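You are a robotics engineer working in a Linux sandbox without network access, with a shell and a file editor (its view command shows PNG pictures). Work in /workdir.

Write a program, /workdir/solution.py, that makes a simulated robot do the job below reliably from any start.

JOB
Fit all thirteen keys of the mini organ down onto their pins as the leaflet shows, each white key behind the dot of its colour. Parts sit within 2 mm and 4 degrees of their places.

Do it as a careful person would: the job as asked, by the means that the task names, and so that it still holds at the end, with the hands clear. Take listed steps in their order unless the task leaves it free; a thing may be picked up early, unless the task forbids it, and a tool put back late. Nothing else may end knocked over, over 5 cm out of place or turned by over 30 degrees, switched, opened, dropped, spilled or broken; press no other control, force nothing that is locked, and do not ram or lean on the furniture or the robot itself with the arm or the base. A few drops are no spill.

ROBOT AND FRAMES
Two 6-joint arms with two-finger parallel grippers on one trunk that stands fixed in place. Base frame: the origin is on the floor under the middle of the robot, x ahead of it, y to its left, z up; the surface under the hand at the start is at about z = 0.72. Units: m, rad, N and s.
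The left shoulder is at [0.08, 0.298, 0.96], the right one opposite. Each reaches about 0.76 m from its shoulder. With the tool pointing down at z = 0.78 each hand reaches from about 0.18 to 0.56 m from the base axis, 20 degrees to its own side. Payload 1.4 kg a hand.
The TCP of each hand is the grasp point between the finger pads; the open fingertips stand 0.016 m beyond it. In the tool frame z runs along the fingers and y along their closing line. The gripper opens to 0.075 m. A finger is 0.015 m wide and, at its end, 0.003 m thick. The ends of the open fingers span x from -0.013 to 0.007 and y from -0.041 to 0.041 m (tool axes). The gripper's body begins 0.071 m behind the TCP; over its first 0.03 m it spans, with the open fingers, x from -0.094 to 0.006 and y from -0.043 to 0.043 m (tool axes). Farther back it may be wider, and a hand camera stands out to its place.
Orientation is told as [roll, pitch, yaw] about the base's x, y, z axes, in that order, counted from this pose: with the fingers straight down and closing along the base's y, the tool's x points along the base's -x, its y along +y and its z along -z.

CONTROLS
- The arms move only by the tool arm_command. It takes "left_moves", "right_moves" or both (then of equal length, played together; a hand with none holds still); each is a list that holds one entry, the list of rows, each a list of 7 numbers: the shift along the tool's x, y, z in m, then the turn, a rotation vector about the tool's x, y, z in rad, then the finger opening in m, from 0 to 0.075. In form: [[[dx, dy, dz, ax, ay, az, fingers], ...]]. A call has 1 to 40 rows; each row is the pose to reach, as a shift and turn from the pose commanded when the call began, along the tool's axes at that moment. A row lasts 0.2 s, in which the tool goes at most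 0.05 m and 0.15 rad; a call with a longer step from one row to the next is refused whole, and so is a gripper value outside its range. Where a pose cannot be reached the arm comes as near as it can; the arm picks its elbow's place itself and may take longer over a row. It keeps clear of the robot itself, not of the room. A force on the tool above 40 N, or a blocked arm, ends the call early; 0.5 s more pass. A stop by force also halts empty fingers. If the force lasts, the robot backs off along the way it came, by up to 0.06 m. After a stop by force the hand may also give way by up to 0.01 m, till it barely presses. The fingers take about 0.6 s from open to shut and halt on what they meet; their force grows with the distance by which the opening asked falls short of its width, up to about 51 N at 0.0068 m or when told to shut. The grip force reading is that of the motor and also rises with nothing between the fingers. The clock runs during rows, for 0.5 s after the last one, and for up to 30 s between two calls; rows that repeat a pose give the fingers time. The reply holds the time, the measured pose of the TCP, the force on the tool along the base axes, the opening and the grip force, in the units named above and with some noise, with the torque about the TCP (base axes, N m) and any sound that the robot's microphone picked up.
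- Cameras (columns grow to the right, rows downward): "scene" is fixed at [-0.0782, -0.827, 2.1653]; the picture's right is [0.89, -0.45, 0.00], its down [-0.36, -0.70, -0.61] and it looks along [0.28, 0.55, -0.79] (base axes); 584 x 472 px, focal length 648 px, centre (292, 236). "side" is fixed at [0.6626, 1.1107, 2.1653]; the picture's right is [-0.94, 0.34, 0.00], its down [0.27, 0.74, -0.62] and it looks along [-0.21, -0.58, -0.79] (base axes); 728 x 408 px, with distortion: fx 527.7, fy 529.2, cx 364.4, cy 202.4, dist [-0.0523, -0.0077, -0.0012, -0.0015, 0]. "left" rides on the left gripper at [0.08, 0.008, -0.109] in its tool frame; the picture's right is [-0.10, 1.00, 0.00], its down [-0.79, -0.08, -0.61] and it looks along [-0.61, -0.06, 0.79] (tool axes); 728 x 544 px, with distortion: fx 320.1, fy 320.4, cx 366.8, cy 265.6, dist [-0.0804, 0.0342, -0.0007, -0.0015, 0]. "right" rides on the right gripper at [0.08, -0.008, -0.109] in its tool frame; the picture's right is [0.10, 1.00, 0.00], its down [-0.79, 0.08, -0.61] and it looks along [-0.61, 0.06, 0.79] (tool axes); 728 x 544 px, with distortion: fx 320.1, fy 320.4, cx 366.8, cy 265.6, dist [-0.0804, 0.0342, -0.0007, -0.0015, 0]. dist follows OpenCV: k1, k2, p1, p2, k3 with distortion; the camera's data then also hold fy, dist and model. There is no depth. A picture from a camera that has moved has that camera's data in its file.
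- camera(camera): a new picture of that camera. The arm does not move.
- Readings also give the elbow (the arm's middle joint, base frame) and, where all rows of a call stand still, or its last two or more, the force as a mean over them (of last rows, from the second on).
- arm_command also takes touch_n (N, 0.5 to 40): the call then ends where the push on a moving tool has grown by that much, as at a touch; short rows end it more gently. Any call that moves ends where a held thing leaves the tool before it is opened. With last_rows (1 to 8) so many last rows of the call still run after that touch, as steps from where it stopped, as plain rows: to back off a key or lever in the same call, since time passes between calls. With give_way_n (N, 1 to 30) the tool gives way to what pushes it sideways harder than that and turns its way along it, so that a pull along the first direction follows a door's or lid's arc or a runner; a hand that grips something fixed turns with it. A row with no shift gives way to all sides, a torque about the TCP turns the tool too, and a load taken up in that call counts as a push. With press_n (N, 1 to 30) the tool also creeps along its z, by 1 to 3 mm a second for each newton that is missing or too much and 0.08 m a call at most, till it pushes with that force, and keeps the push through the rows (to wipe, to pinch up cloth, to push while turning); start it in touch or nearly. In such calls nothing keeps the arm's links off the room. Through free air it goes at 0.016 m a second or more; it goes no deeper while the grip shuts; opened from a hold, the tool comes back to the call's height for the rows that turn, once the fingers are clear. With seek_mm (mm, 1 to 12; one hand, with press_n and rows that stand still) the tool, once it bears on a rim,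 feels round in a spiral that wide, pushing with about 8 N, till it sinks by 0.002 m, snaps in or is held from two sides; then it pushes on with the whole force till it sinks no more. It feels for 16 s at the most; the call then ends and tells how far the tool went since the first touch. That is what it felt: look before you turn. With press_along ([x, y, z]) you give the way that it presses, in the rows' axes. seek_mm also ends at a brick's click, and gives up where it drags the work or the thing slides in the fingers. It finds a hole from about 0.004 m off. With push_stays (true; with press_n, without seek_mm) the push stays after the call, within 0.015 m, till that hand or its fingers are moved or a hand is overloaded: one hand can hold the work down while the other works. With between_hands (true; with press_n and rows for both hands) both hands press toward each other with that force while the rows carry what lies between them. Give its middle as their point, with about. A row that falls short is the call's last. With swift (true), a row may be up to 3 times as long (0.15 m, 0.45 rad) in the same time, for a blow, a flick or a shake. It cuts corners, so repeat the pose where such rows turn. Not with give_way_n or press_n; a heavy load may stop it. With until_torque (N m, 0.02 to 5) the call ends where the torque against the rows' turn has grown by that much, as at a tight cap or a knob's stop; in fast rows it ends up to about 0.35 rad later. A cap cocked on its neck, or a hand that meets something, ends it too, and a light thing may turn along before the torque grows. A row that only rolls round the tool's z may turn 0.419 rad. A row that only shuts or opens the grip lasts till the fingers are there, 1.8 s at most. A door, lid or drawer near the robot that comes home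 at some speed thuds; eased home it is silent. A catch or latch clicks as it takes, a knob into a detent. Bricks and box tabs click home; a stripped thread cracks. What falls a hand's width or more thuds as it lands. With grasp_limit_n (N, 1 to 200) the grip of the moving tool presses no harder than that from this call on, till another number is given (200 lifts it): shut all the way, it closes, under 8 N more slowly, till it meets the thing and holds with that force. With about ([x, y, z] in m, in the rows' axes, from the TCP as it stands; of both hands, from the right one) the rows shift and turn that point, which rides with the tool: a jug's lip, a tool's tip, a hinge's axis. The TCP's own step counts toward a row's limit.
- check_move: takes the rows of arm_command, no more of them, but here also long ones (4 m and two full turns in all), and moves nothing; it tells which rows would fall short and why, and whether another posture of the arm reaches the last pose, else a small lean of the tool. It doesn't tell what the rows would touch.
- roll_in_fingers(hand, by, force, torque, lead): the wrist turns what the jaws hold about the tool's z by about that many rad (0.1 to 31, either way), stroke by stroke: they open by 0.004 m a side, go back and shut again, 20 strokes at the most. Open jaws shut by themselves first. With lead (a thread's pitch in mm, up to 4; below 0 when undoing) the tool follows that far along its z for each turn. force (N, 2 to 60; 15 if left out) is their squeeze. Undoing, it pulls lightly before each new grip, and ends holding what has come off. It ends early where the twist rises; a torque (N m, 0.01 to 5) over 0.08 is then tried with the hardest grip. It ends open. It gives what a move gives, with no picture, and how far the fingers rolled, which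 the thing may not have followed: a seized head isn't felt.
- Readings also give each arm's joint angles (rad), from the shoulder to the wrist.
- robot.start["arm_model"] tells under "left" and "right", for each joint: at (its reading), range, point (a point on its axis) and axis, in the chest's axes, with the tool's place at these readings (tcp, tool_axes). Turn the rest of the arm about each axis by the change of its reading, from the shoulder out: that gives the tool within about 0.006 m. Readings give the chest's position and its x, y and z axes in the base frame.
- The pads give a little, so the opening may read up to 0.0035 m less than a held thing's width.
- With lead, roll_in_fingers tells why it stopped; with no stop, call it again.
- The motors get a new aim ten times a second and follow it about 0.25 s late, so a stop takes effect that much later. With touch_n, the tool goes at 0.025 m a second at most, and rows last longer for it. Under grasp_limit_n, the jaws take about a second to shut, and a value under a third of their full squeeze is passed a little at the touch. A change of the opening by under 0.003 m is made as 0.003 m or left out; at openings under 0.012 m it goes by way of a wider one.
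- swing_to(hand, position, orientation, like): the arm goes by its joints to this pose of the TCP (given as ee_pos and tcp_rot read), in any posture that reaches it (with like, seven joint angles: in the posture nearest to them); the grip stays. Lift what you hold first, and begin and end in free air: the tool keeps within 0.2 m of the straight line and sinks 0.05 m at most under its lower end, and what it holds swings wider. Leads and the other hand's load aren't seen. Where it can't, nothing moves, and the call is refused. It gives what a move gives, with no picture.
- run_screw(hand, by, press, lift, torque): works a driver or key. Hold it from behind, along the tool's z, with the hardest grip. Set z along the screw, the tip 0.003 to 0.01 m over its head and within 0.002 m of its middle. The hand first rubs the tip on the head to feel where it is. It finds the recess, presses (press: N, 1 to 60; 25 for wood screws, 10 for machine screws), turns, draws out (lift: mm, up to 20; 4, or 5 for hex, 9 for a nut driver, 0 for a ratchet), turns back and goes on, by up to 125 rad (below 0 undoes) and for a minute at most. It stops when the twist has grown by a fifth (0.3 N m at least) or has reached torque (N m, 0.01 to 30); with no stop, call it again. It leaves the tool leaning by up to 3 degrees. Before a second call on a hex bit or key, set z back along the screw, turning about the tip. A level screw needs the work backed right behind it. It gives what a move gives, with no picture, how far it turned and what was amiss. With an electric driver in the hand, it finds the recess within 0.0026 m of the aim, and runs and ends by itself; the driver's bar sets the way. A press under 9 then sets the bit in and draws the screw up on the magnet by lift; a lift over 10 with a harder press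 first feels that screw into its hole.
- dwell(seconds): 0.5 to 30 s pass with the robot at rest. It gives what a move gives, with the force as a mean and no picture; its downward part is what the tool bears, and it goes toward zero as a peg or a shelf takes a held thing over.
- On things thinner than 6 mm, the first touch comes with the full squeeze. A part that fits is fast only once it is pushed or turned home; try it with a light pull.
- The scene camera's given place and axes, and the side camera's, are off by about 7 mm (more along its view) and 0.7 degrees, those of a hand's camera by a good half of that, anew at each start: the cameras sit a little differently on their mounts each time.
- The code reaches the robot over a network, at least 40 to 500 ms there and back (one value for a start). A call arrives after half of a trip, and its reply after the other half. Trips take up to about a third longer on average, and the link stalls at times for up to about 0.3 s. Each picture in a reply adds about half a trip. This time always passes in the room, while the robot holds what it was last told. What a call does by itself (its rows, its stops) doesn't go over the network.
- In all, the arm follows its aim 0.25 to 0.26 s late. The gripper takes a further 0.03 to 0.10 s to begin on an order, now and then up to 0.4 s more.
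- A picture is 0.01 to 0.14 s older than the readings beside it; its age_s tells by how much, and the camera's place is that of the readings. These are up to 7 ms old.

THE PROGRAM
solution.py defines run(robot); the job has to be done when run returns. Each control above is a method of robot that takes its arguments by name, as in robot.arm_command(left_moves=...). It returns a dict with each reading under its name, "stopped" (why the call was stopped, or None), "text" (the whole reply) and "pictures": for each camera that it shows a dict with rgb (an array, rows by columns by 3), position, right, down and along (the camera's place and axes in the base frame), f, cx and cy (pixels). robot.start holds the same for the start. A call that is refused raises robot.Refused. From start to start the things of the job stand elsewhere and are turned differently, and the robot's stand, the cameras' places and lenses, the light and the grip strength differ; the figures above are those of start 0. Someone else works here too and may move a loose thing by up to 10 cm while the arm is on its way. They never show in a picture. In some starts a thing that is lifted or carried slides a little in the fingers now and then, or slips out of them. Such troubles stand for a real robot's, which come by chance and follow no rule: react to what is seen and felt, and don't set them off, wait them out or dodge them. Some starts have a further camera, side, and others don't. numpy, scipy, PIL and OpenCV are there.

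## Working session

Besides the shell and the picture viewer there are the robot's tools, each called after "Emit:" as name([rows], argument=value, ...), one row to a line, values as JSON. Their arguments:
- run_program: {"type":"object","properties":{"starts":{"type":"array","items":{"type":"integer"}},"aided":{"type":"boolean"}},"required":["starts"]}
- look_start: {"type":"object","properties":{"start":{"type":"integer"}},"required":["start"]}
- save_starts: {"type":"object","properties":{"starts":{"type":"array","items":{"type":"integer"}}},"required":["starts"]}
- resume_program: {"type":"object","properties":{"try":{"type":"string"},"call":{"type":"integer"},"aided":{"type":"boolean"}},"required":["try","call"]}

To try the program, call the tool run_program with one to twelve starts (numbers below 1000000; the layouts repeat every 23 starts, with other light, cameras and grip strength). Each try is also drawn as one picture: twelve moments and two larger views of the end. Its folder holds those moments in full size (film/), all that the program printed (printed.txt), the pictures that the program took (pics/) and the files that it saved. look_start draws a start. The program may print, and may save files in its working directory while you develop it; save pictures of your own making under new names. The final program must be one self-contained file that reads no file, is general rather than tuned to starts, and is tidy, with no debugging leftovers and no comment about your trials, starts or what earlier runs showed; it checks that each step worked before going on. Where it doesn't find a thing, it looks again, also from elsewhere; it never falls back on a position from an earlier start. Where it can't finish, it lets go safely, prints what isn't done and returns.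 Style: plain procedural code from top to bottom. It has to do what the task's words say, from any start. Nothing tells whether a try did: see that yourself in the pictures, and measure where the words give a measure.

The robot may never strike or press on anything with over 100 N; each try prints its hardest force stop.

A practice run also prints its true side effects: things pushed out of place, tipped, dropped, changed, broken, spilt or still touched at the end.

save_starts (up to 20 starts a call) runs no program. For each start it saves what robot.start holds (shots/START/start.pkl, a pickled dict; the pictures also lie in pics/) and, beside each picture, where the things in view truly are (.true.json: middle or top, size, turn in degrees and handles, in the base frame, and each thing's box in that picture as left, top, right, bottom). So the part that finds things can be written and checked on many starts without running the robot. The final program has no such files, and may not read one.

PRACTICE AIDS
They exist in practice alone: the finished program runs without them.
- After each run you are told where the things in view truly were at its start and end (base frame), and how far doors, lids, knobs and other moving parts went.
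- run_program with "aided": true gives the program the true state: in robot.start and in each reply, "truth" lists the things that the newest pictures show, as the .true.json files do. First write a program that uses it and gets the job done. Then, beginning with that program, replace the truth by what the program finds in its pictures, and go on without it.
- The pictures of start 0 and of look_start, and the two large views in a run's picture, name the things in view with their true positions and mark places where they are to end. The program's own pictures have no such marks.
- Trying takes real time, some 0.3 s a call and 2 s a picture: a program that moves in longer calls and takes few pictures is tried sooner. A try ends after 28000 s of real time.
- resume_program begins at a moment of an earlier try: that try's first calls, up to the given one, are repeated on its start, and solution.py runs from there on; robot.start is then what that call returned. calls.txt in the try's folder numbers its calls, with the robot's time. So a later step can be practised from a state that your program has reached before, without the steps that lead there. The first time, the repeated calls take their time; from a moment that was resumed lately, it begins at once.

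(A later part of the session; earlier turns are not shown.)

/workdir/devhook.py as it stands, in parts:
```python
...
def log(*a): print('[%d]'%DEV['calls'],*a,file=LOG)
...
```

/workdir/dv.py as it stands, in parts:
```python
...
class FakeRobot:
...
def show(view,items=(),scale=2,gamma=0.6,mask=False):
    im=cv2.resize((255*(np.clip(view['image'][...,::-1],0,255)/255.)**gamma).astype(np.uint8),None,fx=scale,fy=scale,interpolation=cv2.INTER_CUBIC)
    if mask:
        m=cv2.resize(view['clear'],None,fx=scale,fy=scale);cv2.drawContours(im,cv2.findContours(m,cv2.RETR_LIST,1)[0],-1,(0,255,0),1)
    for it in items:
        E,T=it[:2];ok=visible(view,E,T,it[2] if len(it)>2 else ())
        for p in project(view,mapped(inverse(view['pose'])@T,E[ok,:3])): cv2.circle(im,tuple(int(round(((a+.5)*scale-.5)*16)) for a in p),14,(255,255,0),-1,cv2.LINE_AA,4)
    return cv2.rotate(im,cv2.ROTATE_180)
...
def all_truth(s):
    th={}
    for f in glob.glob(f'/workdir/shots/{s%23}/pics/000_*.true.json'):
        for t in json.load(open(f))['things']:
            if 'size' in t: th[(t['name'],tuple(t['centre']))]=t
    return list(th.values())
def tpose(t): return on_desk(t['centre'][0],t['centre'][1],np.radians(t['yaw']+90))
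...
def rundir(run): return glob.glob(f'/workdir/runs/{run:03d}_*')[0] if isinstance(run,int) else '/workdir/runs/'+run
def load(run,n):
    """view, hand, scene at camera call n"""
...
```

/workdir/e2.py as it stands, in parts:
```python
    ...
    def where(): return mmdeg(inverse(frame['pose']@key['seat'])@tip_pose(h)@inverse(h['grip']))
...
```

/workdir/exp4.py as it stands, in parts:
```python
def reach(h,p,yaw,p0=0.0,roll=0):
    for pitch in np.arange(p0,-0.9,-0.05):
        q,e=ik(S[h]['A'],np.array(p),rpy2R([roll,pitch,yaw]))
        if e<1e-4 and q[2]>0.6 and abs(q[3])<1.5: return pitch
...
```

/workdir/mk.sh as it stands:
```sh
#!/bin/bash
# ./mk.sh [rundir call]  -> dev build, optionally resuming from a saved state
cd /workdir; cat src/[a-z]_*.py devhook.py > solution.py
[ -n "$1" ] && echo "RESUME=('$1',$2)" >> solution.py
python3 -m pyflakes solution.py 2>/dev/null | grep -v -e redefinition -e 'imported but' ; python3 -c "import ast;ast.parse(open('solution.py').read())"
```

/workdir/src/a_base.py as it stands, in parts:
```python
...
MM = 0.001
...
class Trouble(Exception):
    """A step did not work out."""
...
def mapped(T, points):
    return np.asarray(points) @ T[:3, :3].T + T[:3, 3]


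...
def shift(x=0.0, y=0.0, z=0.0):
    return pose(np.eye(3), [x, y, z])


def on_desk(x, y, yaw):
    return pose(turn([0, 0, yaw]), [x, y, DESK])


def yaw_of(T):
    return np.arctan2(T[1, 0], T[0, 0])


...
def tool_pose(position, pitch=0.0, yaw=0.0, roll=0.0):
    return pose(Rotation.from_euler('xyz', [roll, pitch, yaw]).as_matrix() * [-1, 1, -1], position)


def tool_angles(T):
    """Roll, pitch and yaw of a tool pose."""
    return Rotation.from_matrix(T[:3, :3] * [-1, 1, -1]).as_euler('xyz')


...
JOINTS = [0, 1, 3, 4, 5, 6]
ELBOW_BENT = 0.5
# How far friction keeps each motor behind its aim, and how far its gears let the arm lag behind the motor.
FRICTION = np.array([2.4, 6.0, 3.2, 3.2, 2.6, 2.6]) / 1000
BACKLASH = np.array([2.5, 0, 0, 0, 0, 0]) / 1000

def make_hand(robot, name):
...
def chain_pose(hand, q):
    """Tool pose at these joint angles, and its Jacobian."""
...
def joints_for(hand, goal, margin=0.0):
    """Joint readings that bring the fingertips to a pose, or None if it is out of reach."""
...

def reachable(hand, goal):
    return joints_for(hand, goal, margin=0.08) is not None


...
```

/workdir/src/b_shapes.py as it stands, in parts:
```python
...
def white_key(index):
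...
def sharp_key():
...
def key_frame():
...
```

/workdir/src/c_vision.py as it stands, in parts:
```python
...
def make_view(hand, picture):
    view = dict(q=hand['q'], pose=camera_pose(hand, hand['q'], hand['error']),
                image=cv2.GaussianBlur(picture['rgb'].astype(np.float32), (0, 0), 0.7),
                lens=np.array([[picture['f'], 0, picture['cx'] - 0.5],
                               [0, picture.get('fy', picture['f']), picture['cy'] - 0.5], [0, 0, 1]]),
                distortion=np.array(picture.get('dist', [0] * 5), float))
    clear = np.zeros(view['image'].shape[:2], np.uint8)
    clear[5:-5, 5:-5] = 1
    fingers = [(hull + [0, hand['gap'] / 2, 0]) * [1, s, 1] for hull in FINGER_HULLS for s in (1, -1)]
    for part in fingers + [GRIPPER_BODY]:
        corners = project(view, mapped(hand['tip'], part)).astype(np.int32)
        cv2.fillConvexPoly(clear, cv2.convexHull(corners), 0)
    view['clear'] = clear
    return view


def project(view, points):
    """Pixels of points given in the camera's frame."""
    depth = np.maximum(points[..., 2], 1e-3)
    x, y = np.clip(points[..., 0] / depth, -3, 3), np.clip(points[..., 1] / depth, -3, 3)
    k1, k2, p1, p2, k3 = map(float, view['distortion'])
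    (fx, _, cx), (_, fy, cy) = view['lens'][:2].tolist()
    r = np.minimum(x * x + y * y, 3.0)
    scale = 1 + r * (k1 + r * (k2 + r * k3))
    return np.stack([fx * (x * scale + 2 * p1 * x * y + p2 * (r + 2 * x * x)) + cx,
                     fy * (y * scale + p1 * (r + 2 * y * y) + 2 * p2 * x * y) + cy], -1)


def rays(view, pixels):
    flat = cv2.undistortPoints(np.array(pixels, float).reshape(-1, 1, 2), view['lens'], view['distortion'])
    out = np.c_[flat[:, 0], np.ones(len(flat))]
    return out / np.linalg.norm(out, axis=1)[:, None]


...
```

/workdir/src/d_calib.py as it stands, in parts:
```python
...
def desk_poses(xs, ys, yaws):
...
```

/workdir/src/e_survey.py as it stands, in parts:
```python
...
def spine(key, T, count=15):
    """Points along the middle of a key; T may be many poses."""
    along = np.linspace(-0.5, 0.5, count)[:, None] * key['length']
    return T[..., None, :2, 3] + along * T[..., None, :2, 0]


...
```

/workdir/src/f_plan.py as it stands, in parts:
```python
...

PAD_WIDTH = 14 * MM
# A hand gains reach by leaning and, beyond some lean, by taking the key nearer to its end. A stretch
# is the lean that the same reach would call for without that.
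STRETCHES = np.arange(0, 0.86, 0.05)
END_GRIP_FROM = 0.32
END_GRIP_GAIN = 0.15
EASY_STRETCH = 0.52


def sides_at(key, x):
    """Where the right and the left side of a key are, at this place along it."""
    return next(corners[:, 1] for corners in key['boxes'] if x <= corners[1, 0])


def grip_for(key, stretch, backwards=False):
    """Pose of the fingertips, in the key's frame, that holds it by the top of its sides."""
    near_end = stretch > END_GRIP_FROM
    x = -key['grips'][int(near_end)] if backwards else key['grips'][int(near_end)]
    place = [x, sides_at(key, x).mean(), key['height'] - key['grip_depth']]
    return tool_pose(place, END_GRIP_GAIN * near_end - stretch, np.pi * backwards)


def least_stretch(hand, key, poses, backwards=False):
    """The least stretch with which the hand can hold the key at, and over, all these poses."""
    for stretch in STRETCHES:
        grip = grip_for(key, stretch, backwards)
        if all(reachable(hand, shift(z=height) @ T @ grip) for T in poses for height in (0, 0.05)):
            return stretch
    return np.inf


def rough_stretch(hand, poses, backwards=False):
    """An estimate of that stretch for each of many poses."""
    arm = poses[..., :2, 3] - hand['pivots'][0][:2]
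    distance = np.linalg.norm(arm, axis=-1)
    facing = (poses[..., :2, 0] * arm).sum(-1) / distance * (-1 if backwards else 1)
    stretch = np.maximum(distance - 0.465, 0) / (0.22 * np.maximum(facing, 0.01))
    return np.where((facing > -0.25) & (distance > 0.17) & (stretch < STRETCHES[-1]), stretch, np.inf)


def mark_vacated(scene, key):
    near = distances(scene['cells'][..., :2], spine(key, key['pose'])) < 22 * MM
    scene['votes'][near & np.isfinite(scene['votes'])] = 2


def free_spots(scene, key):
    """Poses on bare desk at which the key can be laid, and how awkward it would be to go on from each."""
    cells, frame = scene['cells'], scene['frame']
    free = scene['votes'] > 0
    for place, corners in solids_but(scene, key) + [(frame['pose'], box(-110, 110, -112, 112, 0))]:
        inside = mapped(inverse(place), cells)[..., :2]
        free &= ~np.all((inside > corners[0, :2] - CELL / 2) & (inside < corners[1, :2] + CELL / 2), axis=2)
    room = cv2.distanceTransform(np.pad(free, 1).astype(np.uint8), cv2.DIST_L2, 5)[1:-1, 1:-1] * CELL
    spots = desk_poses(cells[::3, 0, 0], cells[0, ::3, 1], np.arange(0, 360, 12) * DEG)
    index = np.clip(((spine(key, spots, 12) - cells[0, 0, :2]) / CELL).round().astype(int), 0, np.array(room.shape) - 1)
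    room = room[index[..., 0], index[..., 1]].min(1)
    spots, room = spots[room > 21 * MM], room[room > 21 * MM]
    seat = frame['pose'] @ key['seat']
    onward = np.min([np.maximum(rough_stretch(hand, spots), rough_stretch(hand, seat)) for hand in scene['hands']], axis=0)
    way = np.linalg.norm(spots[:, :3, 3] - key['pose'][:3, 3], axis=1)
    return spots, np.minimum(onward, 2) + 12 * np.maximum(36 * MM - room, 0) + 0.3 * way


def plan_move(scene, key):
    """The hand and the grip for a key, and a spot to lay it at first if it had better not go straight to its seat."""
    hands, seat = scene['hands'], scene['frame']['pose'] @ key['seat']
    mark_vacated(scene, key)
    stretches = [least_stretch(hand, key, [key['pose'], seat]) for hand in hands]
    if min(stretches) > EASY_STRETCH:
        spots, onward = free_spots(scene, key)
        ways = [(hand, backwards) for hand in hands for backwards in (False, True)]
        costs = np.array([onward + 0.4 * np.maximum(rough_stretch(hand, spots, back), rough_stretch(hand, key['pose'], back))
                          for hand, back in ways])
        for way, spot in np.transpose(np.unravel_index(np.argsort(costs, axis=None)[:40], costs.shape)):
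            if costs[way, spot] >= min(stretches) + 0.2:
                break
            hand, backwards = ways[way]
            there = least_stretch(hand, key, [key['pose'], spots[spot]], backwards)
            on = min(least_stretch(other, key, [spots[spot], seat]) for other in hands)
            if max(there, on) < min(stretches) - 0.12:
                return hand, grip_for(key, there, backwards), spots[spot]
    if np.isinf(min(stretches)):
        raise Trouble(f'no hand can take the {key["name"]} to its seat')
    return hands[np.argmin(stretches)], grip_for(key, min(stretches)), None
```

```bash
cd /workdir
python3 - <<'EOF'
import re
p='/workdir/src/a_base.py';s=open(p).read()
s=s.replace("""ELBOW_BENT = 0.5
""","""ELBOW_BENT = 0.5
# Front and top of the shelf that carries the arms, and how far they keep their cameras from it.
SHELF_FRONT, SHELF_TOP, SHELF_BERTH = 0.168, 0.838, 0.029
""")
s=s.replace('''def reachable(hand, goal):
    return joints_for(hand, goal, margin=0.08) is not None
''','''def clears_shelf(hand, q):
    corners = mapped(chain_pose(hand, q)[0], [hand['mount'][:3, 3], [0, 0.03, -0.085], [0, -0.03, -0.085]])
    return np.all((corners[:, 0] > SHELF_FRONT + SHELF_BERTH) | (corners[:, 2] > SHELF_TOP + SHELF_BERTH))


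def strain(hand, goal):
    """Zero for a pose in easy reach, more as the elbow straightens, and infinite out of reach."""
    q = joints_for(hand, goal, margin=0.08)
    return np.inf if q is None or not clears_shelf(hand, q) else max(0.0, ELBOW_EASY - q[2])


def reachable(hand, goal):
    return strain(hand, goal) < np.inf
''')
s=s.replace("ELBOW_BENT = 0.5\n","ELBOW_BENT, ELBOW_EASY = 0.5, 0.85\n")
open(p,'w').write(s)
p='/workdir/src/c_vision.py';s=open(p).read()
s=s.replace('''    clear = np.zeros(view['image'].shape[:2], np.uint8)
    clear[5:-5, 5:-5] = 1
''','''    clear = cv2.copyMakeBorder(past_shelf(hand, view)[5:-5, 5:-5], 5, 5, 5, 5, cv2.BORDER_CONSTANT)
''')
s=s.replace('''def project(view, points):''','''def past_shelf(hand, view):
    """Mask of the pixels that look past the robot's own shelf."""
    height, width = view['image'].shape[:2]
    grid = np.stack(np.meshgrid(np.arange(4, width, 8), np.arange(4, height, 8)), -1)
    camera = chain_pose(hand, hand['q'])[0] @ hand['mount']
    ahead, _, up = camera[:3, :3] @ rays(view, grid).T
    over = camera[2, 3] - SHELF_TOP
    hidden = (over > 0) & (up < 0) & (ahead * over < -up * (SHELF_FRONT + 4 * MM - camera[0, 3]))
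    return cv2.resize(np.uint8(~hidden).reshape(grid.shape[:2]), (width, height), interpolation=cv2.INTER_NEAREST)


def project(view, points):''')
open(p,'w').write(s)
EOF
grep -e '=====' -e resight -e TROUBLE runs/018_start8/log.txt | cut -c1-120 | grep -A3 -e green -e black | head -20
python3 - <<'EOF'
import pickle,glob
import numpy as np
print({tuple(np.round(pickle.load(open(f,'rb'))['chest position'],3)) for f in glob.glob('/workdir/shots/*/start.pkl')})
EOF
```

```text
[168] ===== green-dot key right [ 0.   -0.05  0.  ] -0.011 None
[173] resight green-dot key True 0.95 105 [ 1.68 -0.44 -0.58  0.01  0.15  0.02]
[175] resight green-dot key True 0.79 88 [-0.   -0.14 -0.48  0.    0.03 -0.02]
[187] TROUBLE the fingers missed the green-dot key
[190] ===== green-dot key right [ 0.   -0.05  0.  ] -0.011 None
[193] resight green-dot key True 0.95 105 [ 2.28  0.33 -0.65  0.    0.15  0.09]
[195] resight green-dot key True 0.74 82 [-0.4  -0.12 -0.33  0.    0.04  0.11]
[207] TROUBLE the fingers missed the green-dot key
[210] ===== green-dot key right [ 0.   -0.05  0.  ] -0.011 None
[213] resight green-dot key True 0.90 100 [ 2.46 -0.03 -0.48 -0.    0.12  0.08]
[215] resight green-dot key True 0.78 87 [-0.28  0.04 -0.38  0.    0.05  0.04]
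[227] TROUBLE the fingers missed the green-dot key
[230] ===== green-dot key right [ 0.   -0.05  0.  ] -0.011 None
[233] resight green-dot key True 0.92 102 [ 2.2   0.26 -0.8   0.    0.08  0.05]
[235] resight green-dot key True 0.78 87 [-0.18 -0.34 -0.54  0.01  0.04  0.05]
[247] TROUBLE the fingers missed the green-dot key
[250] ===== green-dot key right [ 0.   -0.05  0.  ] -0.011 None
[253] resight green-dot key True 1.00 111 [ 1.73  0.2  -0.35  0.01  0.26  0.04]
[255] resight green-dot key True 0.75 83 [ 0.14 -0.15 -0.53  0.    0.02 -0.02]
[267] TROUBLE the fingers missed the green-dot key
{(np.float64(0.0), np.float64(-0.0), np.float64(0.96))}
```

```bash
cd /workdir && cat > t23.py <<'EOF'
from dv import *
ims=[]
for n in (173,175):
    v,h,sc=load(18,n);k=sc['keys'][3]
    ims.append(show(v,[(k['edges'],k['pose'])],scale=1,mask=True))
    print((chain_pose(h,h['q'])[0]@h['mount'])[:3,3]*1e3, v['pose'][:3,3]*1e3)
grid(ims)
EOF
python3 t23.py
```

```text
[ 155.82 -204.82  903.4 ] [ 137.23 -218.01  918.38]
[ 159.19 -204.98  865.5 ] [ 140.62 -218.69  880.48]
```

View /workdir/v/a.png

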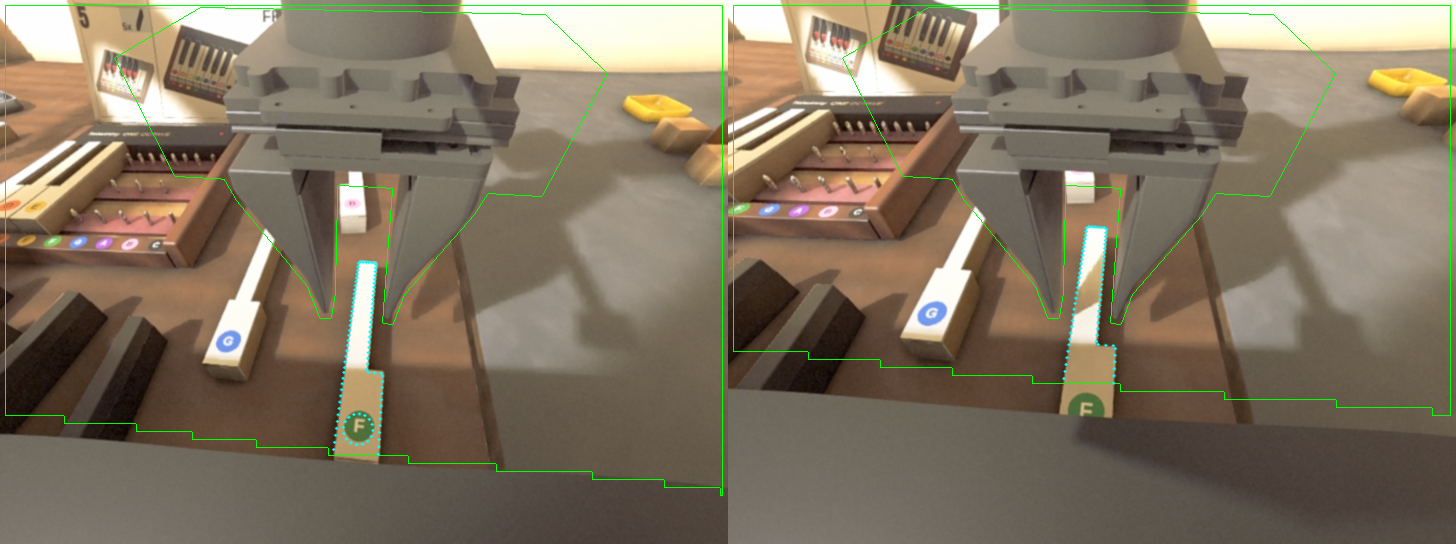

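```bash
cd /workdir && python3 - <<'EOF'
p='/workdir/src/c_vision.py';s=open(p).read()
s=s.replace("(SHELF_FRONT + 4 * MM - camera[0, 3])","(SHELF_FRONT - camera[0, 3])")
open(p,'w').write(s)
p='/workdir/src/f_plan.py';s=open(p).read()
a=s.index('PAD_WIDTH');b=s.index('def mark_vacated')
s=s[:a]+'''PAD_WIDTH = 14 * MM
# A hand gains reach by leaning outward and by taking the key nearer to its end; it keeps off the
# shelf by leaning inward. All of that is awkward, as is a straight elbow. The measure is rad of lean.
LEANS = np.arange(-0.4, 0.71, 0.05)
END_GRIP_COST = 0.1
STRAIN_COST = 0.6
EASY_ENOUGH = 0.6


def sides_at(key, x):
    """Where the right and the left side of a key are, at this place along it."""
    return next(corners[:, 1] for corners in key['boxes'] if x <= corners[1, 0])


def grips_for(key, backwards):
    """Poses of the fingertips, in the key's frame, that hold it by the top of its sides; easiest first."""
    grips = []
    for lean in LEANS:
        for x, extra in zip(key['grips'], (0, END_GRIP_COST) if lean > 0.1 else (0,)):
            x = -x if backwards else x
            depth = key['grip_depth'] - PAD_WIDTH * np.sin(max(-lean, 0))
            place = [x, sides_at(key, x).mean(), key['height'] - depth]
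            grips.append((abs(lean) + extra, tool_pose(place, -lean, np.pi * backwards)))
    return sorted(grips, key=lambda grip: grip[0])


def easiest_grip(hand, key, poses, backwards=False):
    """How awkward it is at best for the hand to hold the key at, and over, all these poses, and that grip."""
    best = np.inf, None
    for cost, grip in grips_for(key, backwards):
        worst = 0
        for goal in (shift(z=height) @ T @ grip for height in (0, 0.05) for T in poses):
            if cost + worst < best[0]:
                worst = max(worst, STRAIN_COST * strain(hand, goal))
        if cost + worst < best[0]:
            best = cost + worst, grip
    return best


def rough_cost(hand, poses, backwards=False):
    """An estimate of that for each of many poses."""
    arm = poses[..., :2, 3] - hand['pivots'][0][:2]
    distance = np.linalg.norm(arm, axis=-1)
    heading = poses[..., :2, 0] * (-1 if backwards else 1)
    facing = (heading * arm).sum(-1) / distance
    outward = np.maximum(distance - 0.45, 0) / (0.25 * np.maximum(facing, 0.01))
    inward = np.clip(10 * (0.22 + 0.09 * heading[..., 0] - poses[..., 0, 3]), 0, 0.4)
    return np.where((facing > -0.25) & (distance > 0.17) & (outward < 0.9), outward + inward, np.inf)


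'''+s[b:]
s=s.replace("rough_stretch","rough_cost")
a=s.index('def plan_move')
s=s[:a]+'''def plan_move(scene, key):
    """The hand and the grip for a key, and a spot to lay it at first if it had better not go straight to its seat."""
    hands, seat = scene['hands'], scene['frame']['pose'] @ key['seat']
    mark_vacated(scene, key)
    direct, grip, hand = min(((*easiest_grip(hand, key, [key['pose'], seat]), hand) for hand in hands), key=lambda way: way[0])
    if direct > EASY_ENOUGH:
        spots, onward = free_spots(scene, key)
        ways = [(mover, backwards) for mover in hands for backwards in (False, True)]
        costs = np.array([onward + 0.4 * np.maximum(rough_cost(mover, spots, back), rough_cost(mover, key['pose'], back))
                          for mover, back in ways])
        for way, spot in np.transpose(np.unravel_index(np.argsort(costs, axis=None)[:40], costs.shape)):
            if costs[way, spot] >= direct + 0.2:
                break
            mover, backwards = ways[way]
            there, first_grip = easiest_grip(mover, key, [key['pose'], spots[spot]], backwards)
            if there < direct - 0.12 and any(easiest_grip(other, key, [spots[spot], seat])[0] < direct - 0.12 for other in hands):
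                return mover, first_grip, spots[spot]
    if grip is None:
        raise Trouble(f'no hand can take the {key["name"]} to its seat')
    return hand, grip, None
'''
open(p,'w').write(s)
EOF
./mk.sh && ls runs/018_start8/state* runs/019_start8/state*; cat > lg.sh <<'EOF'
#!/bin/bash
# ./lg.sh runno : short log
grep -v -e '\] held' -e '\] frame' -e '  move ' -e ' cal ' -e survey -e 'key at' -e 'STATE' -e 'at grip' -e 'resight.*True' /workdir/runs/$(printf %03d $1)_*/log.txt | cut -c1-${2:-150}
EOF
chmod +x lg.sh
```

```text
runs/018_start8/state0062.pkl
runs/018_start8/state0091.pkl
runs/018_start8/state0139.pkl
runs/018_start8/state0168.pkl
runs/018_start8/state0287.pkl
runs/018_start8/state0320.pkl
runs/018_start8/state0347.pkl
runs/018_start8/state0380.pkl
runs/019_start8/state0062.pkl
runs/019_start8/state0091.pkl
runs/019_start8/state0120.pkl
runs/019_start8/state0151.pkl
runs/019_start8/state0246.pkl
runs/019_start8/state0277.pkl
runs/019_start8/state0306.pkl
runs/019_start8/state0339.pkl
```

Emit:
run_program(starts=[8])

```text
start 8: the program ran to its end; ended at 533 s after 301 calls; force stops 0; side effects: none; picture: runs/022_start8/film.png
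truly, at the start (base frame, m): red-dot key middle [0.302, 0.312, 0.73], turned -104.0 degrees; orange-dot key middle [0.481, -0.107, 0.73], turned -81.0 degrees; yellow-dot key middle [0.504, 0.251, 0.73], turned -89.0 degrees; green-dot key middle [0.253, -0.209, 0.73], turned -92.0 degrees; blue-dot key middle [0.297, -0.123, 0.73], turned -92.0 degrees; purple-dot key middle [0.483, 0.31, 0.73], turned -99.0 degrees; pink-dot key middle [0.443, -0.183, 0.73], turned -84.0 degrees; black-dot key middle [0.246, 0.21, 0.73], turned -83.0 degrees; sharp key middle [0.235, 0.154, 0.736], turned -95.0 degrees; sharp key middle [0.243, 0.088, 0.736], turned -92.0 degrees; sharp key middle [0.21, 0.046, 0.736], turned -82.0 degrees; sharp key middle [0.228, 0.0, 0.736], turned -96.0 degrees; sharp key middle [0.211, -0.062, 0.736], turned -87.0 degrees; key frame middle [0.422, 0.05, 0.736], turned -90.0 degrees; leaflet middle [0.689, -0.001, 0.853], turned -92.0 degrees; badge box middle [0.363, 0.455, 0.728], turned 7.0 degrees
truly, at the end (base frame, m): red-dot key middle [0.405, 0.132, 0.746], turned -90.0 degrees; orange-dot key middle [0.406, 0.109, 0.746], turned -90.0 degrees; yellow-dot key middle [0.405, 0.085, 0.746], turned -90.0 degrees; green-dot key middle [0.406, 0.062, 0.746], turned -90.0 degrees; blue-dot key middle [0.406, 0.038, 0.746], turned -90.0 degrees; purple-dot key middle [0.405, 0.015, 0.746], turned -90.0 degrees; pink-dot key middle [0.406, -0.009, 0.746], turned -90.0 degrees; black-dot key middle [0.246, 0.21, 0.73], turned -83.0 degrees; sharp key middle [0.235, 0.154, 0.736], turned -95.0 degrees; sharp key middle [0.243, 0.088, 0.736], turned -92.0 degrees; sharp key middle [0.21, 0.046, 0.736], turned -82.0 degrees; sharp key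 middle [0.228, 0.0, 0.736], turned -96.0 degrees; sharp key middle [0.211, -0.062, 0.736], turned -87.0 degrees; album tin middle [0.248, 0.455, 0.728], turned -6.0 degrees; badge box middle [0.363, 0.455, 0.728], turned 7.0 degrees; brown mailer right inner wall middle [0.323, 0.581, 0.721], turned to 0.0 degrees (shut 90.0, open 0.0)
truly, parts that move: brown mailer right inner wall turns from 90 (shut) to 0 (open) degrees: 0 at the start, 0 to 0 on the way, 0 at the end
Not done: no hand can take the black-dot key to its seat
```

```bash
cd /workdir && ./lg.sh 22
```

```text
[62] ===== red-dot key left [0. 0. 0.] -0.011 None
[70] shut F [-1.2, 0.4, 0.9] gap 11.8
[90] pressed [ 0.01 -0.23  0.34] F [-1.0, -0.1, 3.4] gap 0.0
[91] ===== orange-dot key right [ 0.  -0.2  0. ] -0.045 None
[102] shut F [-0.1, 0.1, -0.5] gap 21.4
[124] pressed [ 0.6  -0.06  0.22] F [0.2, 0.3, 2.7] gap 0.0
[125] ===== yellow-dot key left [0. 0. 0.] -0.011 None
[136] shut F [-0.5, 0.2, 0.9] gap 12.2
[156] pressed [0.16 0.01 0.15] F [-2.5, 2.0, 4.2] gap 0.0
[157] ===== green-dot key right [0.   0.25 0.  ] -0.011 (array([ 0.29, -0.23]), np.float64(-23.999999999999996))
[166] shut F [-0.7, 0.0, -0.2] gap 11.8
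[173] laid [-0.38 -0.1   0.46 -0.02  0.44  0.03]
[174] ===== green-dot key right [ 0.   -0.15  0.  ] -0.011 None
[183] shut F [0.3, -0.2, 0.1] gap 11.8
[201] pressed [0.6  0.2  0.04] F [1.9, 0.8, 4.2] gap 0.0
[202] ===== blue-dot key left [0. 0. 0.] -0.011 None
[216] shut F [-0.2, -0.8, 0.6] gap 10.2
[234] pressed [ 0.12 -0.91  0.09] F [1.0, -0.8, 3.2] gap 0.0
[235] ===== purple-dot key left [0. 0. 0.] -0.011 None
[243] shut F [1.0, 0.1, 0.8] gap 10.6
[261] pressed [ 1.74  1.25 -0.02] F [-0.3, 1.1, 2.3] gap 0.0
[262] ===== pink-dot key right [0. 0. 0.] -0.011 None
[277] shut F [0.6, 0.6, -0.3] gap 11.8
[297] pressed [-0.61  0.73  0.29] F [-1.6, -1.5, 2.2] gap 0.0
[301] END 7 seated 354s
```

```bash
cd /workdir && cat >> dv.py <<'EOF'
def state(run,n=None):
    D=rundir(run);f=sorted(glob.glob(D+'/state*.pkl'))[-1] if n is None else f'{D}/state{n:04d}.pkl'
    st=pickle.load(open(f,'rb'));keys=[white_key(i) for i in range(8)]+[sharp_key() for _ in range(5)]
    for k,x in zip(keys,st['keys']): k.update(x)
    return dict(hands=st['hands'],keys=keys,frame={**key_frame(),'pose':st['frame']},cells=st['cells'],votes=st['votes'])
EOF
cat > t24.py <<'EOF'
from dv import *
sc=state(22);k=sc['keys'][7];print(k['pose'][:3,3],yaw_of(k['pose'])); print(sc['hands'][0]['limits'].T)
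for h in sc['hands']:
  for c,g in sorted(grips_for(k,False),key=lambda x:tool_angles(x[1])[1]):
    if tool_angles(g)[1]<-0.01: continue
    q=joints_for(h,k['pose']@g)
    print(h['name'],tool_angles(g)[1].round(2),q, None if q is None else (clears_shelf(h,q),(chain_pose(h,q)[0]@h['mount'])[:3,3]*1e3),strain(h,k['pose']@g),strain(h,shift(z=.05)@k['pose']@g))
for k in sc['keys'][8:]:
    print(k['pose'][:3,3],[(round(c,2),None if g is None else tool_angles(g)[1].round(2)) for c,g in (easiest_grip(h,k,[k['pose']]) for h in sc['hands'])])
EOF
python3 t24.py
```

```text
[0.23 0.2  0.72] 0.10795456152712449
[[-2.58 -1.54  0.03 -1.54  0.03 -2.06]
 [ 3.02  2.06  3.05  1.54  3.11  2.06]]
left 0.0 [0.39 0.33 2.52 0.26 1.57 0.46] (np.False_, array([156.57, 207.78, 858.75])) inf 0.0
left 0.05 [0.37 0.37 2.47 0.31 1.54 0.44] (np.False_, array([162.66, 208.8 , 862.62])) inf 0.0
left 0.1 [0.36 0.41 2.42 0.36 1.52 0.42] (np.False_, array([168.88, 209.82, 866.18])) inf 0.0
left 0.15 [0.34 0.45 2.38 0.42 1.5  0.41] (np.True_, array([175.24, 210.84, 869.41])) 0.0 0.0
left 0.2 [0.33 0.49 2.33 0.47 1.48 0.39] (np.True_, array([181.71, 211.85, 872.31])) 0.0 0.0
left 0.25 [0.32 0.53 2.28 0.52 1.46 0.37] (np.True_, array([188.27, 212.86, 874.88])) 0.0 0.0
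left 0.3 [0.3  0.57 2.23 0.57 1.45 0.35] (np.True_, array([194.92, 213.86, 877.1 ])) 0.0 0.0
left 0.35 [0.29 0.62 2.19 0.63 1.43 0.34] (np.True_, array([201.63, 214.85, 878.98])) 0.0 0.0
left 0.4 [0.28 0.66 2.14 0.68 1.42 0.32] (np.True_, array([208.4 , 215.84, 880.51])) 0.0 0.0
right 0.0 None None inf inf
right 0.05 None None inf inf
right 0.1 None None inf inf
right 0.15 None None inf inf
right 0.2 None None inf inf
right 0.25 None None inf inf
right 0.3 None None inf inf
right 0.35 None None inf inf
right 0.4 None None inf inf
[0.19 0.04 0.72] [(np.float64(0.0), np.float64(0.0)), (np.float64(0.05), np.float64(0.05))]
[0.22 0.15 0.72] [(np.float64(0.0), np.float64(0.0)), (np.float64(0.0), np.float64(0.0))]
[ 0.19 -0.07  0.72] [(np.float64(0.0), np.float64(0.0)), (np.float64(0.05), np.float64(0.05))]
[0.23 0.08 0.72] [(np.float64(0.0), np.float64(0.0)), (np.float64(0.0), np.float64(0.0))]
[ 0.21 -0.    0.72] [(np.float64(0.0), np.float64(0.0)), (np.float64(0.05), np.float64(0.05))]
```

```bash
cd /workdir && cat > t24.py <<'EOF'
from dv import *
sc=state(22);key=sc['keys'][7];hands=sc['hands'];seat=sc['frame']['pose']@key['seat']
mark_vacated(sc,key)
spots,onward=free_spots(sc,key);print(len(spots))
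ways = [(mover, backwards) for mover in hands for backwards in (False, True)]
costs = np.array([onward + 0.4 * np.maximum(rough_cost(mover, spots, back), rough_cost(mover, key['pose'], back)) for mover, back in ways])
for way, spot in np.transpose(np.unravel_index(np.argsort(costs, axis=None)[:40:4], costs.shape)):
    m,b=ways[way]
    print(m['name'],b,spots[spot][:2,3],yaw_of(spots[spot]).round(2),costs[way,spot].round(2),easiest_grip(m,key,[key['pose'],spots[spot]],b)[0],[easiest_grip(o,key,[spots[spot],seat])[0] for o in hands])
im=np.clip(sc['votes']*40+128,0,255).astype(np.uint8)[::-1,::-1]
cv2.imwrite('v/a.png',cv2.resize(im,None,fx=3,fy=3,interpolation=0))
EOF
python3 t24.py
```

```text
20764
left False [ 0.32 -0.11] 0.0 0.26 inf [np.float64(0.04048662542656369), np.float64(1.1102230246251565e-16)]
left False [ 0.32 -0.14] -0.63 0.27 inf [np.float64(0.19999999999999984), np.float64(1.1102230246251565e-16)]
left False [ 0.36 -0.11] 0.0 0.27 inf [np.float64(0.1845642469806044), np.float64(1.1102230246251565e-16)]
left False [ 0.32 -0.15] -0.84 0.27 inf [np.float64(0.2499999999999998), np.float64(1.1102230246251565e-16)]
left False [ 0.34 -0.15] -0.63 0.27 inf [np.float64(0.26129102131566867), np.float64(1.1102230246251565e-16)]
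left False [ 0.35 -0.15] -0.84 0.27 inf [np.float64(0.28686902244859025), np.float64(1.1102230246251565e-16)]
left False [ 0.36 -0.15] -0.84 0.27 inf [np.float64(0.2999999999999998), np.float64(1.1102230246251565e-16)]
left False [ 0.34 -0.16] -1.05 0.28 inf [np.float64(0.2999999999999998), np.float64(1.1102230246251565e-16)]
left False [ 0.32 -0.17] -1.05 0.28 inf [np.float64(0.2974617846359854), np.float64(1.1102230246251565e-16)]
left False [ 0.37 -0.15] -0.84 0.28 inf [np.float64(0.31426025052069556), np.float64(1.1102230246251565e-16)]
```

View /workdir/v/a.png

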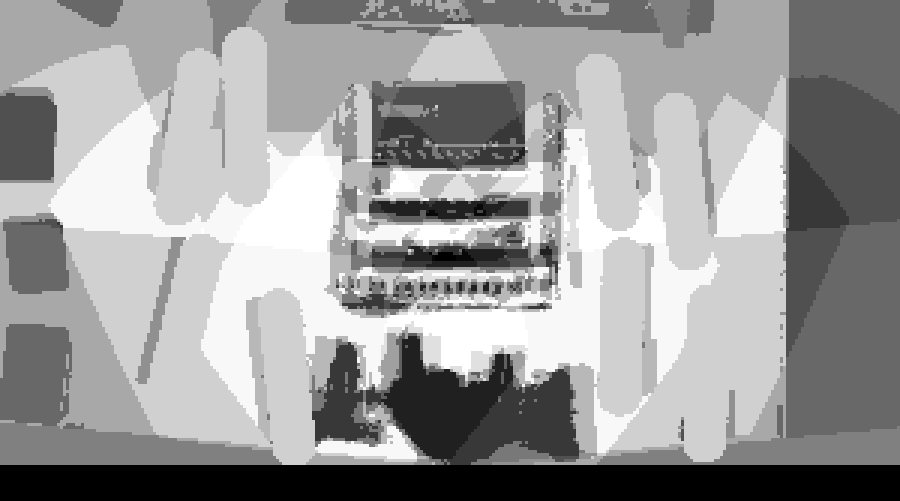

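```bash
cd /workdir && python3 - <<'EOF'
p='/workdir/src/f_plan.py';s=open(p).read()
a=s.index('def rough_cost');b=s.index('def mark_vacated')
s=s[:a]+'''def rough_cost(hand, these, those, backwards=False):
    """An estimate of that for many pairs of poses, from the least and the most lean that each allows."""
    least, most = -np.inf, np.inf
    for poses in (these, those):
        arm, heading = poses[..., :2, 3] - hand['pivots'][0][:2], poses[..., :2, 0] * (-1 if backwards else 1)
        distance = np.linalg.norm(arm, axis=-1)
        facing = (heading * arm).sum(-1) / distance
        outward = np.minimum((distance - 0.46) / (0.25 * np.maximum(facing, 0.01)), 5)
        least = np.maximum(least, np.where((facing > -0.25) & (distance > 0.17), outward, 5))
        most = np.minimum(most, np.interp(poses[..., 0, 3] - 0.09 * heading[..., 0], [0.18, 0.2, 0.25], [-0.2, 0, 0.9]))
    return np.maximum(np.maximum(least, -most), 0) + 3 * np.maximum(least - most, 0)


'''+s[b:]
s=s.replace("np.min([np.maximum(rough_cost(hand, spots), rough_cost(hand, seat)) for hand in scene['hands']], axis=0)","np.min([rough_cost(hand, spots, seat) for hand in scene['hands']], axis=0)")
s=s.replace("np.minimum(onward, 2) + 12","onward + 12")
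a=s.index('def plan_move')
s=s[:a]+'''def plan_move(scene, key):
    """The hand and the grip for a key, and a spot to lay it at first if it had better not go straight to its seat."""
    hands, seat = scene['hands'], scene['frame']['pose'] @ key['seat']
    mark_vacated(scene, key)
    direct = [easiest_grip(hand, key, [key['pose'], seat]) for hand in hands]
    easier = int(direct[1][0] < direct[0][0])
    cost, grip = direct[easier]
    if cost > EASY_ENOUGH:
        spots, onward = free_spots(scene, key)
        ways = [(hand, backwards) for hand in hands for backwards in (False, True)
                if easiest_grip(hand, key, [key['pose']], backwards)[0] < cost - 0.1]
        costs = np.array([onward + 0.5 * rough_cost(hand, spots, key['pose'], backwards) for hand, backwards in ways])
        for _ in range(40):
            if costs.min(initial=np.inf) >= cost + 0.4:
                break
            way, index = np.unravel_index(costs.argmin(), costs.shape)
            (hand, backwards), spot = ways[way], spots[index]
            there, first_grip = easiest_grip(hand, key, [key['pose'], spot], backwards)
            if there < cost - 0.1 and any(easiest_grip(other, key, [spot, seat])[0] < cost - 0.1 for other in hands):
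                return hand, first_grip, spot
            costs[way, np.abs((spots - spot)[:, :2] @ np.diag([0.1, 0, 0, 1])).max((1, 2)) < 0.025] = np.inf
    if grip is None:
        raise Trouble(f'no hand can take the {key["name"]} to its seat')
    return hands[easier], grip, None
'''
open(p,'w').write(s)
EOF
cat t17.py | head -40; nproc
```

```text
from dv import *
import time
for s in range(23):
    st=pickle.load(open(f'shots/{s}/start.pkl','rb'));H=[make_hand(FakeRobot(st),n) for n in('left','right')];th=all_truth(s)
    ft=[t for t in th if t['name']=='key frame'];F=key_frame();F['pose']=tpose(ft[0]) if ft else on_desk(.572,.05,0)
    keys=[white_key(i) for i in range(8)]
    for k in keys: k['pose']=tpose([t for t in th if t['name']==k['name']][0])
    for y,t in zip(SHARP_PLACES,sorted([t for t in th if t['name']=='sharp key'],key=lambda t:-t['centre'][1])):
        k=sharp_key();k['pose']=tpose(t);k['seat']=shift(8.5*MM,y*MM,.016);keys.append(k)
    F['key_ends']=[e for k in keys for e in spine(k,k['pose'],2)];o='';t=time.time()
    for i,k in enumerate(keys):
        o+=' '+'CDEFGABc12345'[i]+':'
        for n in range(4):
            try: h,g,spot=plan_move(H,k,F,keys)
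            except Trouble as e: o+='FAIL';break
            o+='%s%d'%(h['name'][0],round(-100*tool_angles(g)[1]))
            if spot is None: break
            k['pose']=spot;o+='>(%d,%d,%d)'%(100*(spot[0,3]-F['pose'][0,3]),100*(spot[1,3]-F['pose'][1,3]),yaw_of(spot)/DEG)
        k['seated']=True
    print(s,'%.0fs'%(time.time()-t),o)
2
```

```bash
cd /workdir && cat > t17.py <<'EOF'
from dv import *
import time
def synth(s):
    st=pickle.load(open(f'shots/{s}/start.pkl','rb'));H=[make_hand(FakeRobot(st),n) for n in('left','right')];th=all_truth(s)
    ft=[t for t in th if t['name']=='key frame'];F=key_frame();F['pose']=tpose(ft[0]) if ft else on_desk(.572,.05,0)
    keys=[white_key(i) for i in range(8)]
    for k in keys: k['pose']=tpose([t for t in th if t['name']==k['name']][0])
    for y,t in zip(SHARP_PLACES,sorted([t for t in th if t['name']=='sharp key'],key=lambda t:-t['centre'][1])):
        k=sharp_key();k['pose']=tpose(t);k['seat']=shift(8.5*MM,y*MM,.016);keys.append(k)
    x,y=F['pose'][:2,3];xs, ys = np.arange(x - 0.3, x + 0.2, CELL), np.arange(y - 0.45, y + 0.45, CELL)
    c=desk_poses(xs, ys, [0.0])[:, :3, 3].reshape(len(xs), len(ys), 3)
    v=((c[...,1]>y-.335)&(c[...,1]<y+.36)&(c[...,0]<x+.12)).astype(float)
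    v[xs<min(spine(k,k['pose'])[:,0].min() for k in keys)-.01]=-np.inf
    return dict(hands=H,frame=F,keys=keys,cells=c,votes=v)
if __name__=='__main__':
  for s in map(int,sys.argv[1:]):
    sc=synth(s);F=sc['frame'];o='';t=time.time()
    for i,k in enumerate(sc['keys']):
        o+=' '+'CDEFGABc12345'[i]+':'
        for n in range(4):
            try: h,g,spot=plan_move(sc,k)
            except Trouble as e: o+='FAIL';break
            o+='%s%d%s'%(h['name'][0],round(-100*tool_angles(g)[1]),('e' if abs(g[0,3])>.02 else '')+('b' if g[0,0]>0 else ''))
            if spot is None: break
            k['pose']=spot;o+='>'
        k['seated']=True;k['pose']=F['pose']@k['seat']
    print(s,'%.0fs'%(time.time()-t),o,flush=True)
EOF
export OMP_NUM_THREADS=1; (python3 t17.py 0 2 4 6 8 10 12 14 16 18 20 22 > o1 & python3 t17.py 1 3 5 7 9 11 13 15 17 19 21 > o2; wait); sort -n o1 o2
```

```text
0 3s  C:l0 D:l15e E:l0 F:r-10b>l0 G:l0 A:l5 B:r15e c:l-10 1:l0 2:l0 3:l0 4:l0 5:l0
1 4s  C:l0 D:r40e E:l0 F:r0>l20 G:l15e A:l10 B:r10 c:l20 1:l0 2:l5 3:l5 4:l0>l20 5:r25
2 4s  C:l0 D:r20e>l20e E:l5 F:l45 G:l15 A:l15 B:r30e c:l15e 1:l10 2:l15 3:l20 4:l25 5:l30
3 4s  C:l0b>l10 D:r35e E:l15e F:r20e G:r15e A:l25e B:r15 c:r15e 1:l25 2:l35 3:l45 4:r35 5:r30
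4 4s  C:l0 D:l45e E:l15 F:l30e G:r0b>l10 A:l15 B:r30e c:l15e 1:l10 2:l15 3:l20 4:l25 5:l0b>l30
5 4s  C:l20 D:r20e E:l20e F:r20 G:r15 A:l45e B:r10 c:r25e 1:l40 2:l0>r40 3:r30 4:r25 5:r20
6 91s  C:l45e D:r55e E:l60e F:r45e G:r40e A:l40e>r55e B:r35e c:l0>r30e 1:l65e 2:r70e 3:r70 4:r55e 5:r60
7 4s  C:l0 D:r20e>l15 E:l5 F:l15e G:l10 A:l15 B:r30e c:l25 1:l10 2:l15 3:l20 4:l25 5:l30
8 4s  C:l0 D:r20e E:l0 F:r-15>r15 G:l0 A:l0 B:r0 c:l-10>l0 1:l0 2:l0 3:l0 4:l0 5:l5
9 4s  C:l-10 D:r10 E:l0 F:r-10b>r0 G:r0 A:l5 B:r0 c:l-10>l20 1:r30 2:l0 3:l0 4:r0 5:r0
10 24s  C:l15e D:r40e>l55e E:l25e F:r0>l55 G:l40e A:l35e B:r15eb>r35e c:l45e 1:l35 2:l40 3:l50 4:l55 5:l60
11 6s  C:l5 D:r40e>l5 E:l15 F:r40e G:l20 A:l15e B:r15e c:l0b>l30e 1:l0b>l20 2:l25 3:l30 4:l35 5:l35e
12 6s  C:l0b>l0 D:r20e>l0 E:l5 F:l5 G:l0 A:l0 B:r15e c:l5 1:l0b>l0 2:l0 3:l0 4:l0 5:l0>l10
13 6s  C:l20 D:r20e E:l20e F:r20 G:r15 A:l45e B:r10b>r5 c:r20e 1:l30e 2:r40 3:r30 4:r25 5:r0b>r20
14 5s  C:l0 D:r20e E:l5 F:r15 G:r10 A:l15e B:r25e c:l0>r20e 1:l5 2:l0>l15 3:l25 4:r0>r20 5:r15
15 6s  C:l0 D:r20e E:l5 F:r15 G:r10 A:l15e B:r0b>r0 c:r20 1:l5 2:l15 3:l0>l25 4:r0>r20 5:r0>r10
16 7s  C:l15 D:r40e>l40e E:l15e F:r0>l15e G:l30e A:l50e B:r50e c:l30e 1:l30 2:l35 3:l40 4:l45 5:r0b>l50
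17 6s  C:l5 D:r40e>l5 E:l15 F:r50 G:l20 A:l15e B:r15e c:l30e 1:l0b>l20 2:l25 3:l30 4:l35 5:l45
18 6s  C:l-10 D:r20e E:l0 F:r-10>r15 G:l-10 A:l0 B:r0 c:l-10>l0 1:l0b>l0 2:l0 3:l0 4:l0 5:r0b>l5
19 5s  C:l0 D:r30e>l15 E:l10 F:l45 G:l10 A:l15 B:r30e c:l15e 1:l10 2:l15 3:l20 4:l25 5:l0b>l30
20 5s  C:l0 D:r15 E:l20 F:r5 G:r0 A:l30e B:r0 c:r0 1:l0>l20 2:r0>r15e 3:r0>r15 4:r5 5:r0
21 4s  C:l0 D:l30e E:l0 F:l5 G:l5 A:l10 B:l40e c:l0b>l15 1:l10 2:l10 3:l15 4:l20 5:l20
22 3s  C:l0 D:l30e E:l0 F:l25 G:l0 A:l0 B:r15e c:l5 1:l0 2:l0 3:l0 4:l0 5:l0>l10
```

```bash
cd /workdir && ls runs/022_start8/state* | tail -1; sed -n '296,300p' runs/022_start8/calls.txt | cut -c1-120; ./mk.sh 022_start8 $(ls runs/022_start8/state* | tail -1 | sed 's/.*state0*//;s/.pkl//'); tail -1 solution.py
```

```text
runs/022_start8/state0298.pkl
296 519.9 s arm_command
297 520.5 s camera
298 522.5 s arm_command
299 527.2 s arm_command
300 529.0 s arm_command
RESUME=('022_start8',298)
```

Emit:
resume_program(try="022_start8", call=298)

```text
start 8: the program ran to its end; ended at 866 s after 216 calls; force stops 0; side effects: ok sharp4 is still touched; picture: runs/023_start8/film.png
truly, at the start (base frame, m): red-dot key middle [0.302, 0.312, 0.73], turned -104.0 degrees; orange-dot key middle [0.481, -0.107, 0.73], turned -81.0 degrees; yellow-dot key middle [0.504, 0.251, 0.73], turned -89.0 degrees; green-dot key middle [0.253, -0.209, 0.73], turned -92.0 degrees; blue-dot key middle [0.297, -0.123, 0.73], turned -92.0 degrees; purple-dot key middle [0.483, 0.31, 0.73], turned -99.0 degrees; pink-dot key middle [0.443, -0.183, 0.73], turned -84.0 degrees; black-dot key middle [0.246, 0.21, 0.73], turned -83.0 degrees; sharp key middle [0.235, 0.154, 0.736], turned -95.0 degrees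; sharp key middle [0.243, 0.088, 0.736], turned -92.0 degrees; sharp key middle [0.21, 0.046, 0.736], turned -82.0 degrees; sharp key middle [0.228, 0.0, 0.736], turned -96.0 degrees; sharp key middle [0.211, -0.062, 0.736], turned -87.0 degrees; key frame middle [0.422, 0.05, 0.736], turned -90.0 degrees; leaflet middle [0.689, -0.001, 0.853], turned -92.0 degrees; badge box middle [0.363, 0.455, 0.728], turned 7.0 degrees
truly, at the end (base frame, m): red-dot key middle [0.405, 0.132, 0.746], turned -90.0 degrees; orange-dot key middle [0.405, 0.109, 0.746], turned -90.0 degrees; yellow-dot key middle [0.405, 0.085, 0.746], turned -90.0 degrees; green-dot key middle [0.406, 0.062, 0.746], turned -90.0 degrees; blue-dot key middle [0.406, 0.038, 0.746], turned -90.0 degrees; purple-dot key middle [0.406, 0.014, 0.746], turned -90.0 degrees; pink-dot key middle [0.406, -0.009, 0.746], turned -90.0 degrees; black-dot key middle [0.405, -0.033, 0.746], turned -90.0 degrees; sharp key middle [0.43, 0.123, 0.752], turned -90.0 degrees; sharp key middle [0.43, 0.094, 0.752], turned -90.0 degrees; sharp key middle [0.21, 0.046, 0.736], turned -82.0 degrees; sharp key middle [0.286, 0.387, 0.958], turned -89.0 degrees; sharp key middle [0.211, -0.062, 0.736], turned -87.0 degrees; album tin middle [0.248, 0.455, 0.728], turned -6.0 degrees; badge box middle [0.363, 0.455, 0.728], turned 7.0 degrees; brown mailer right inner wall middle [0.323, 0.581, 0.721], turned to 0.0 degrees (shut 90.0, open 0.0)
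truly, parts that move: brown mailer right inner wall turns from 90 (shut) to 0 (open) degrees: 0 at the start, 0 to 0 on the way, 0 at the end
Not done: the sharp key does not go onto its pins
```

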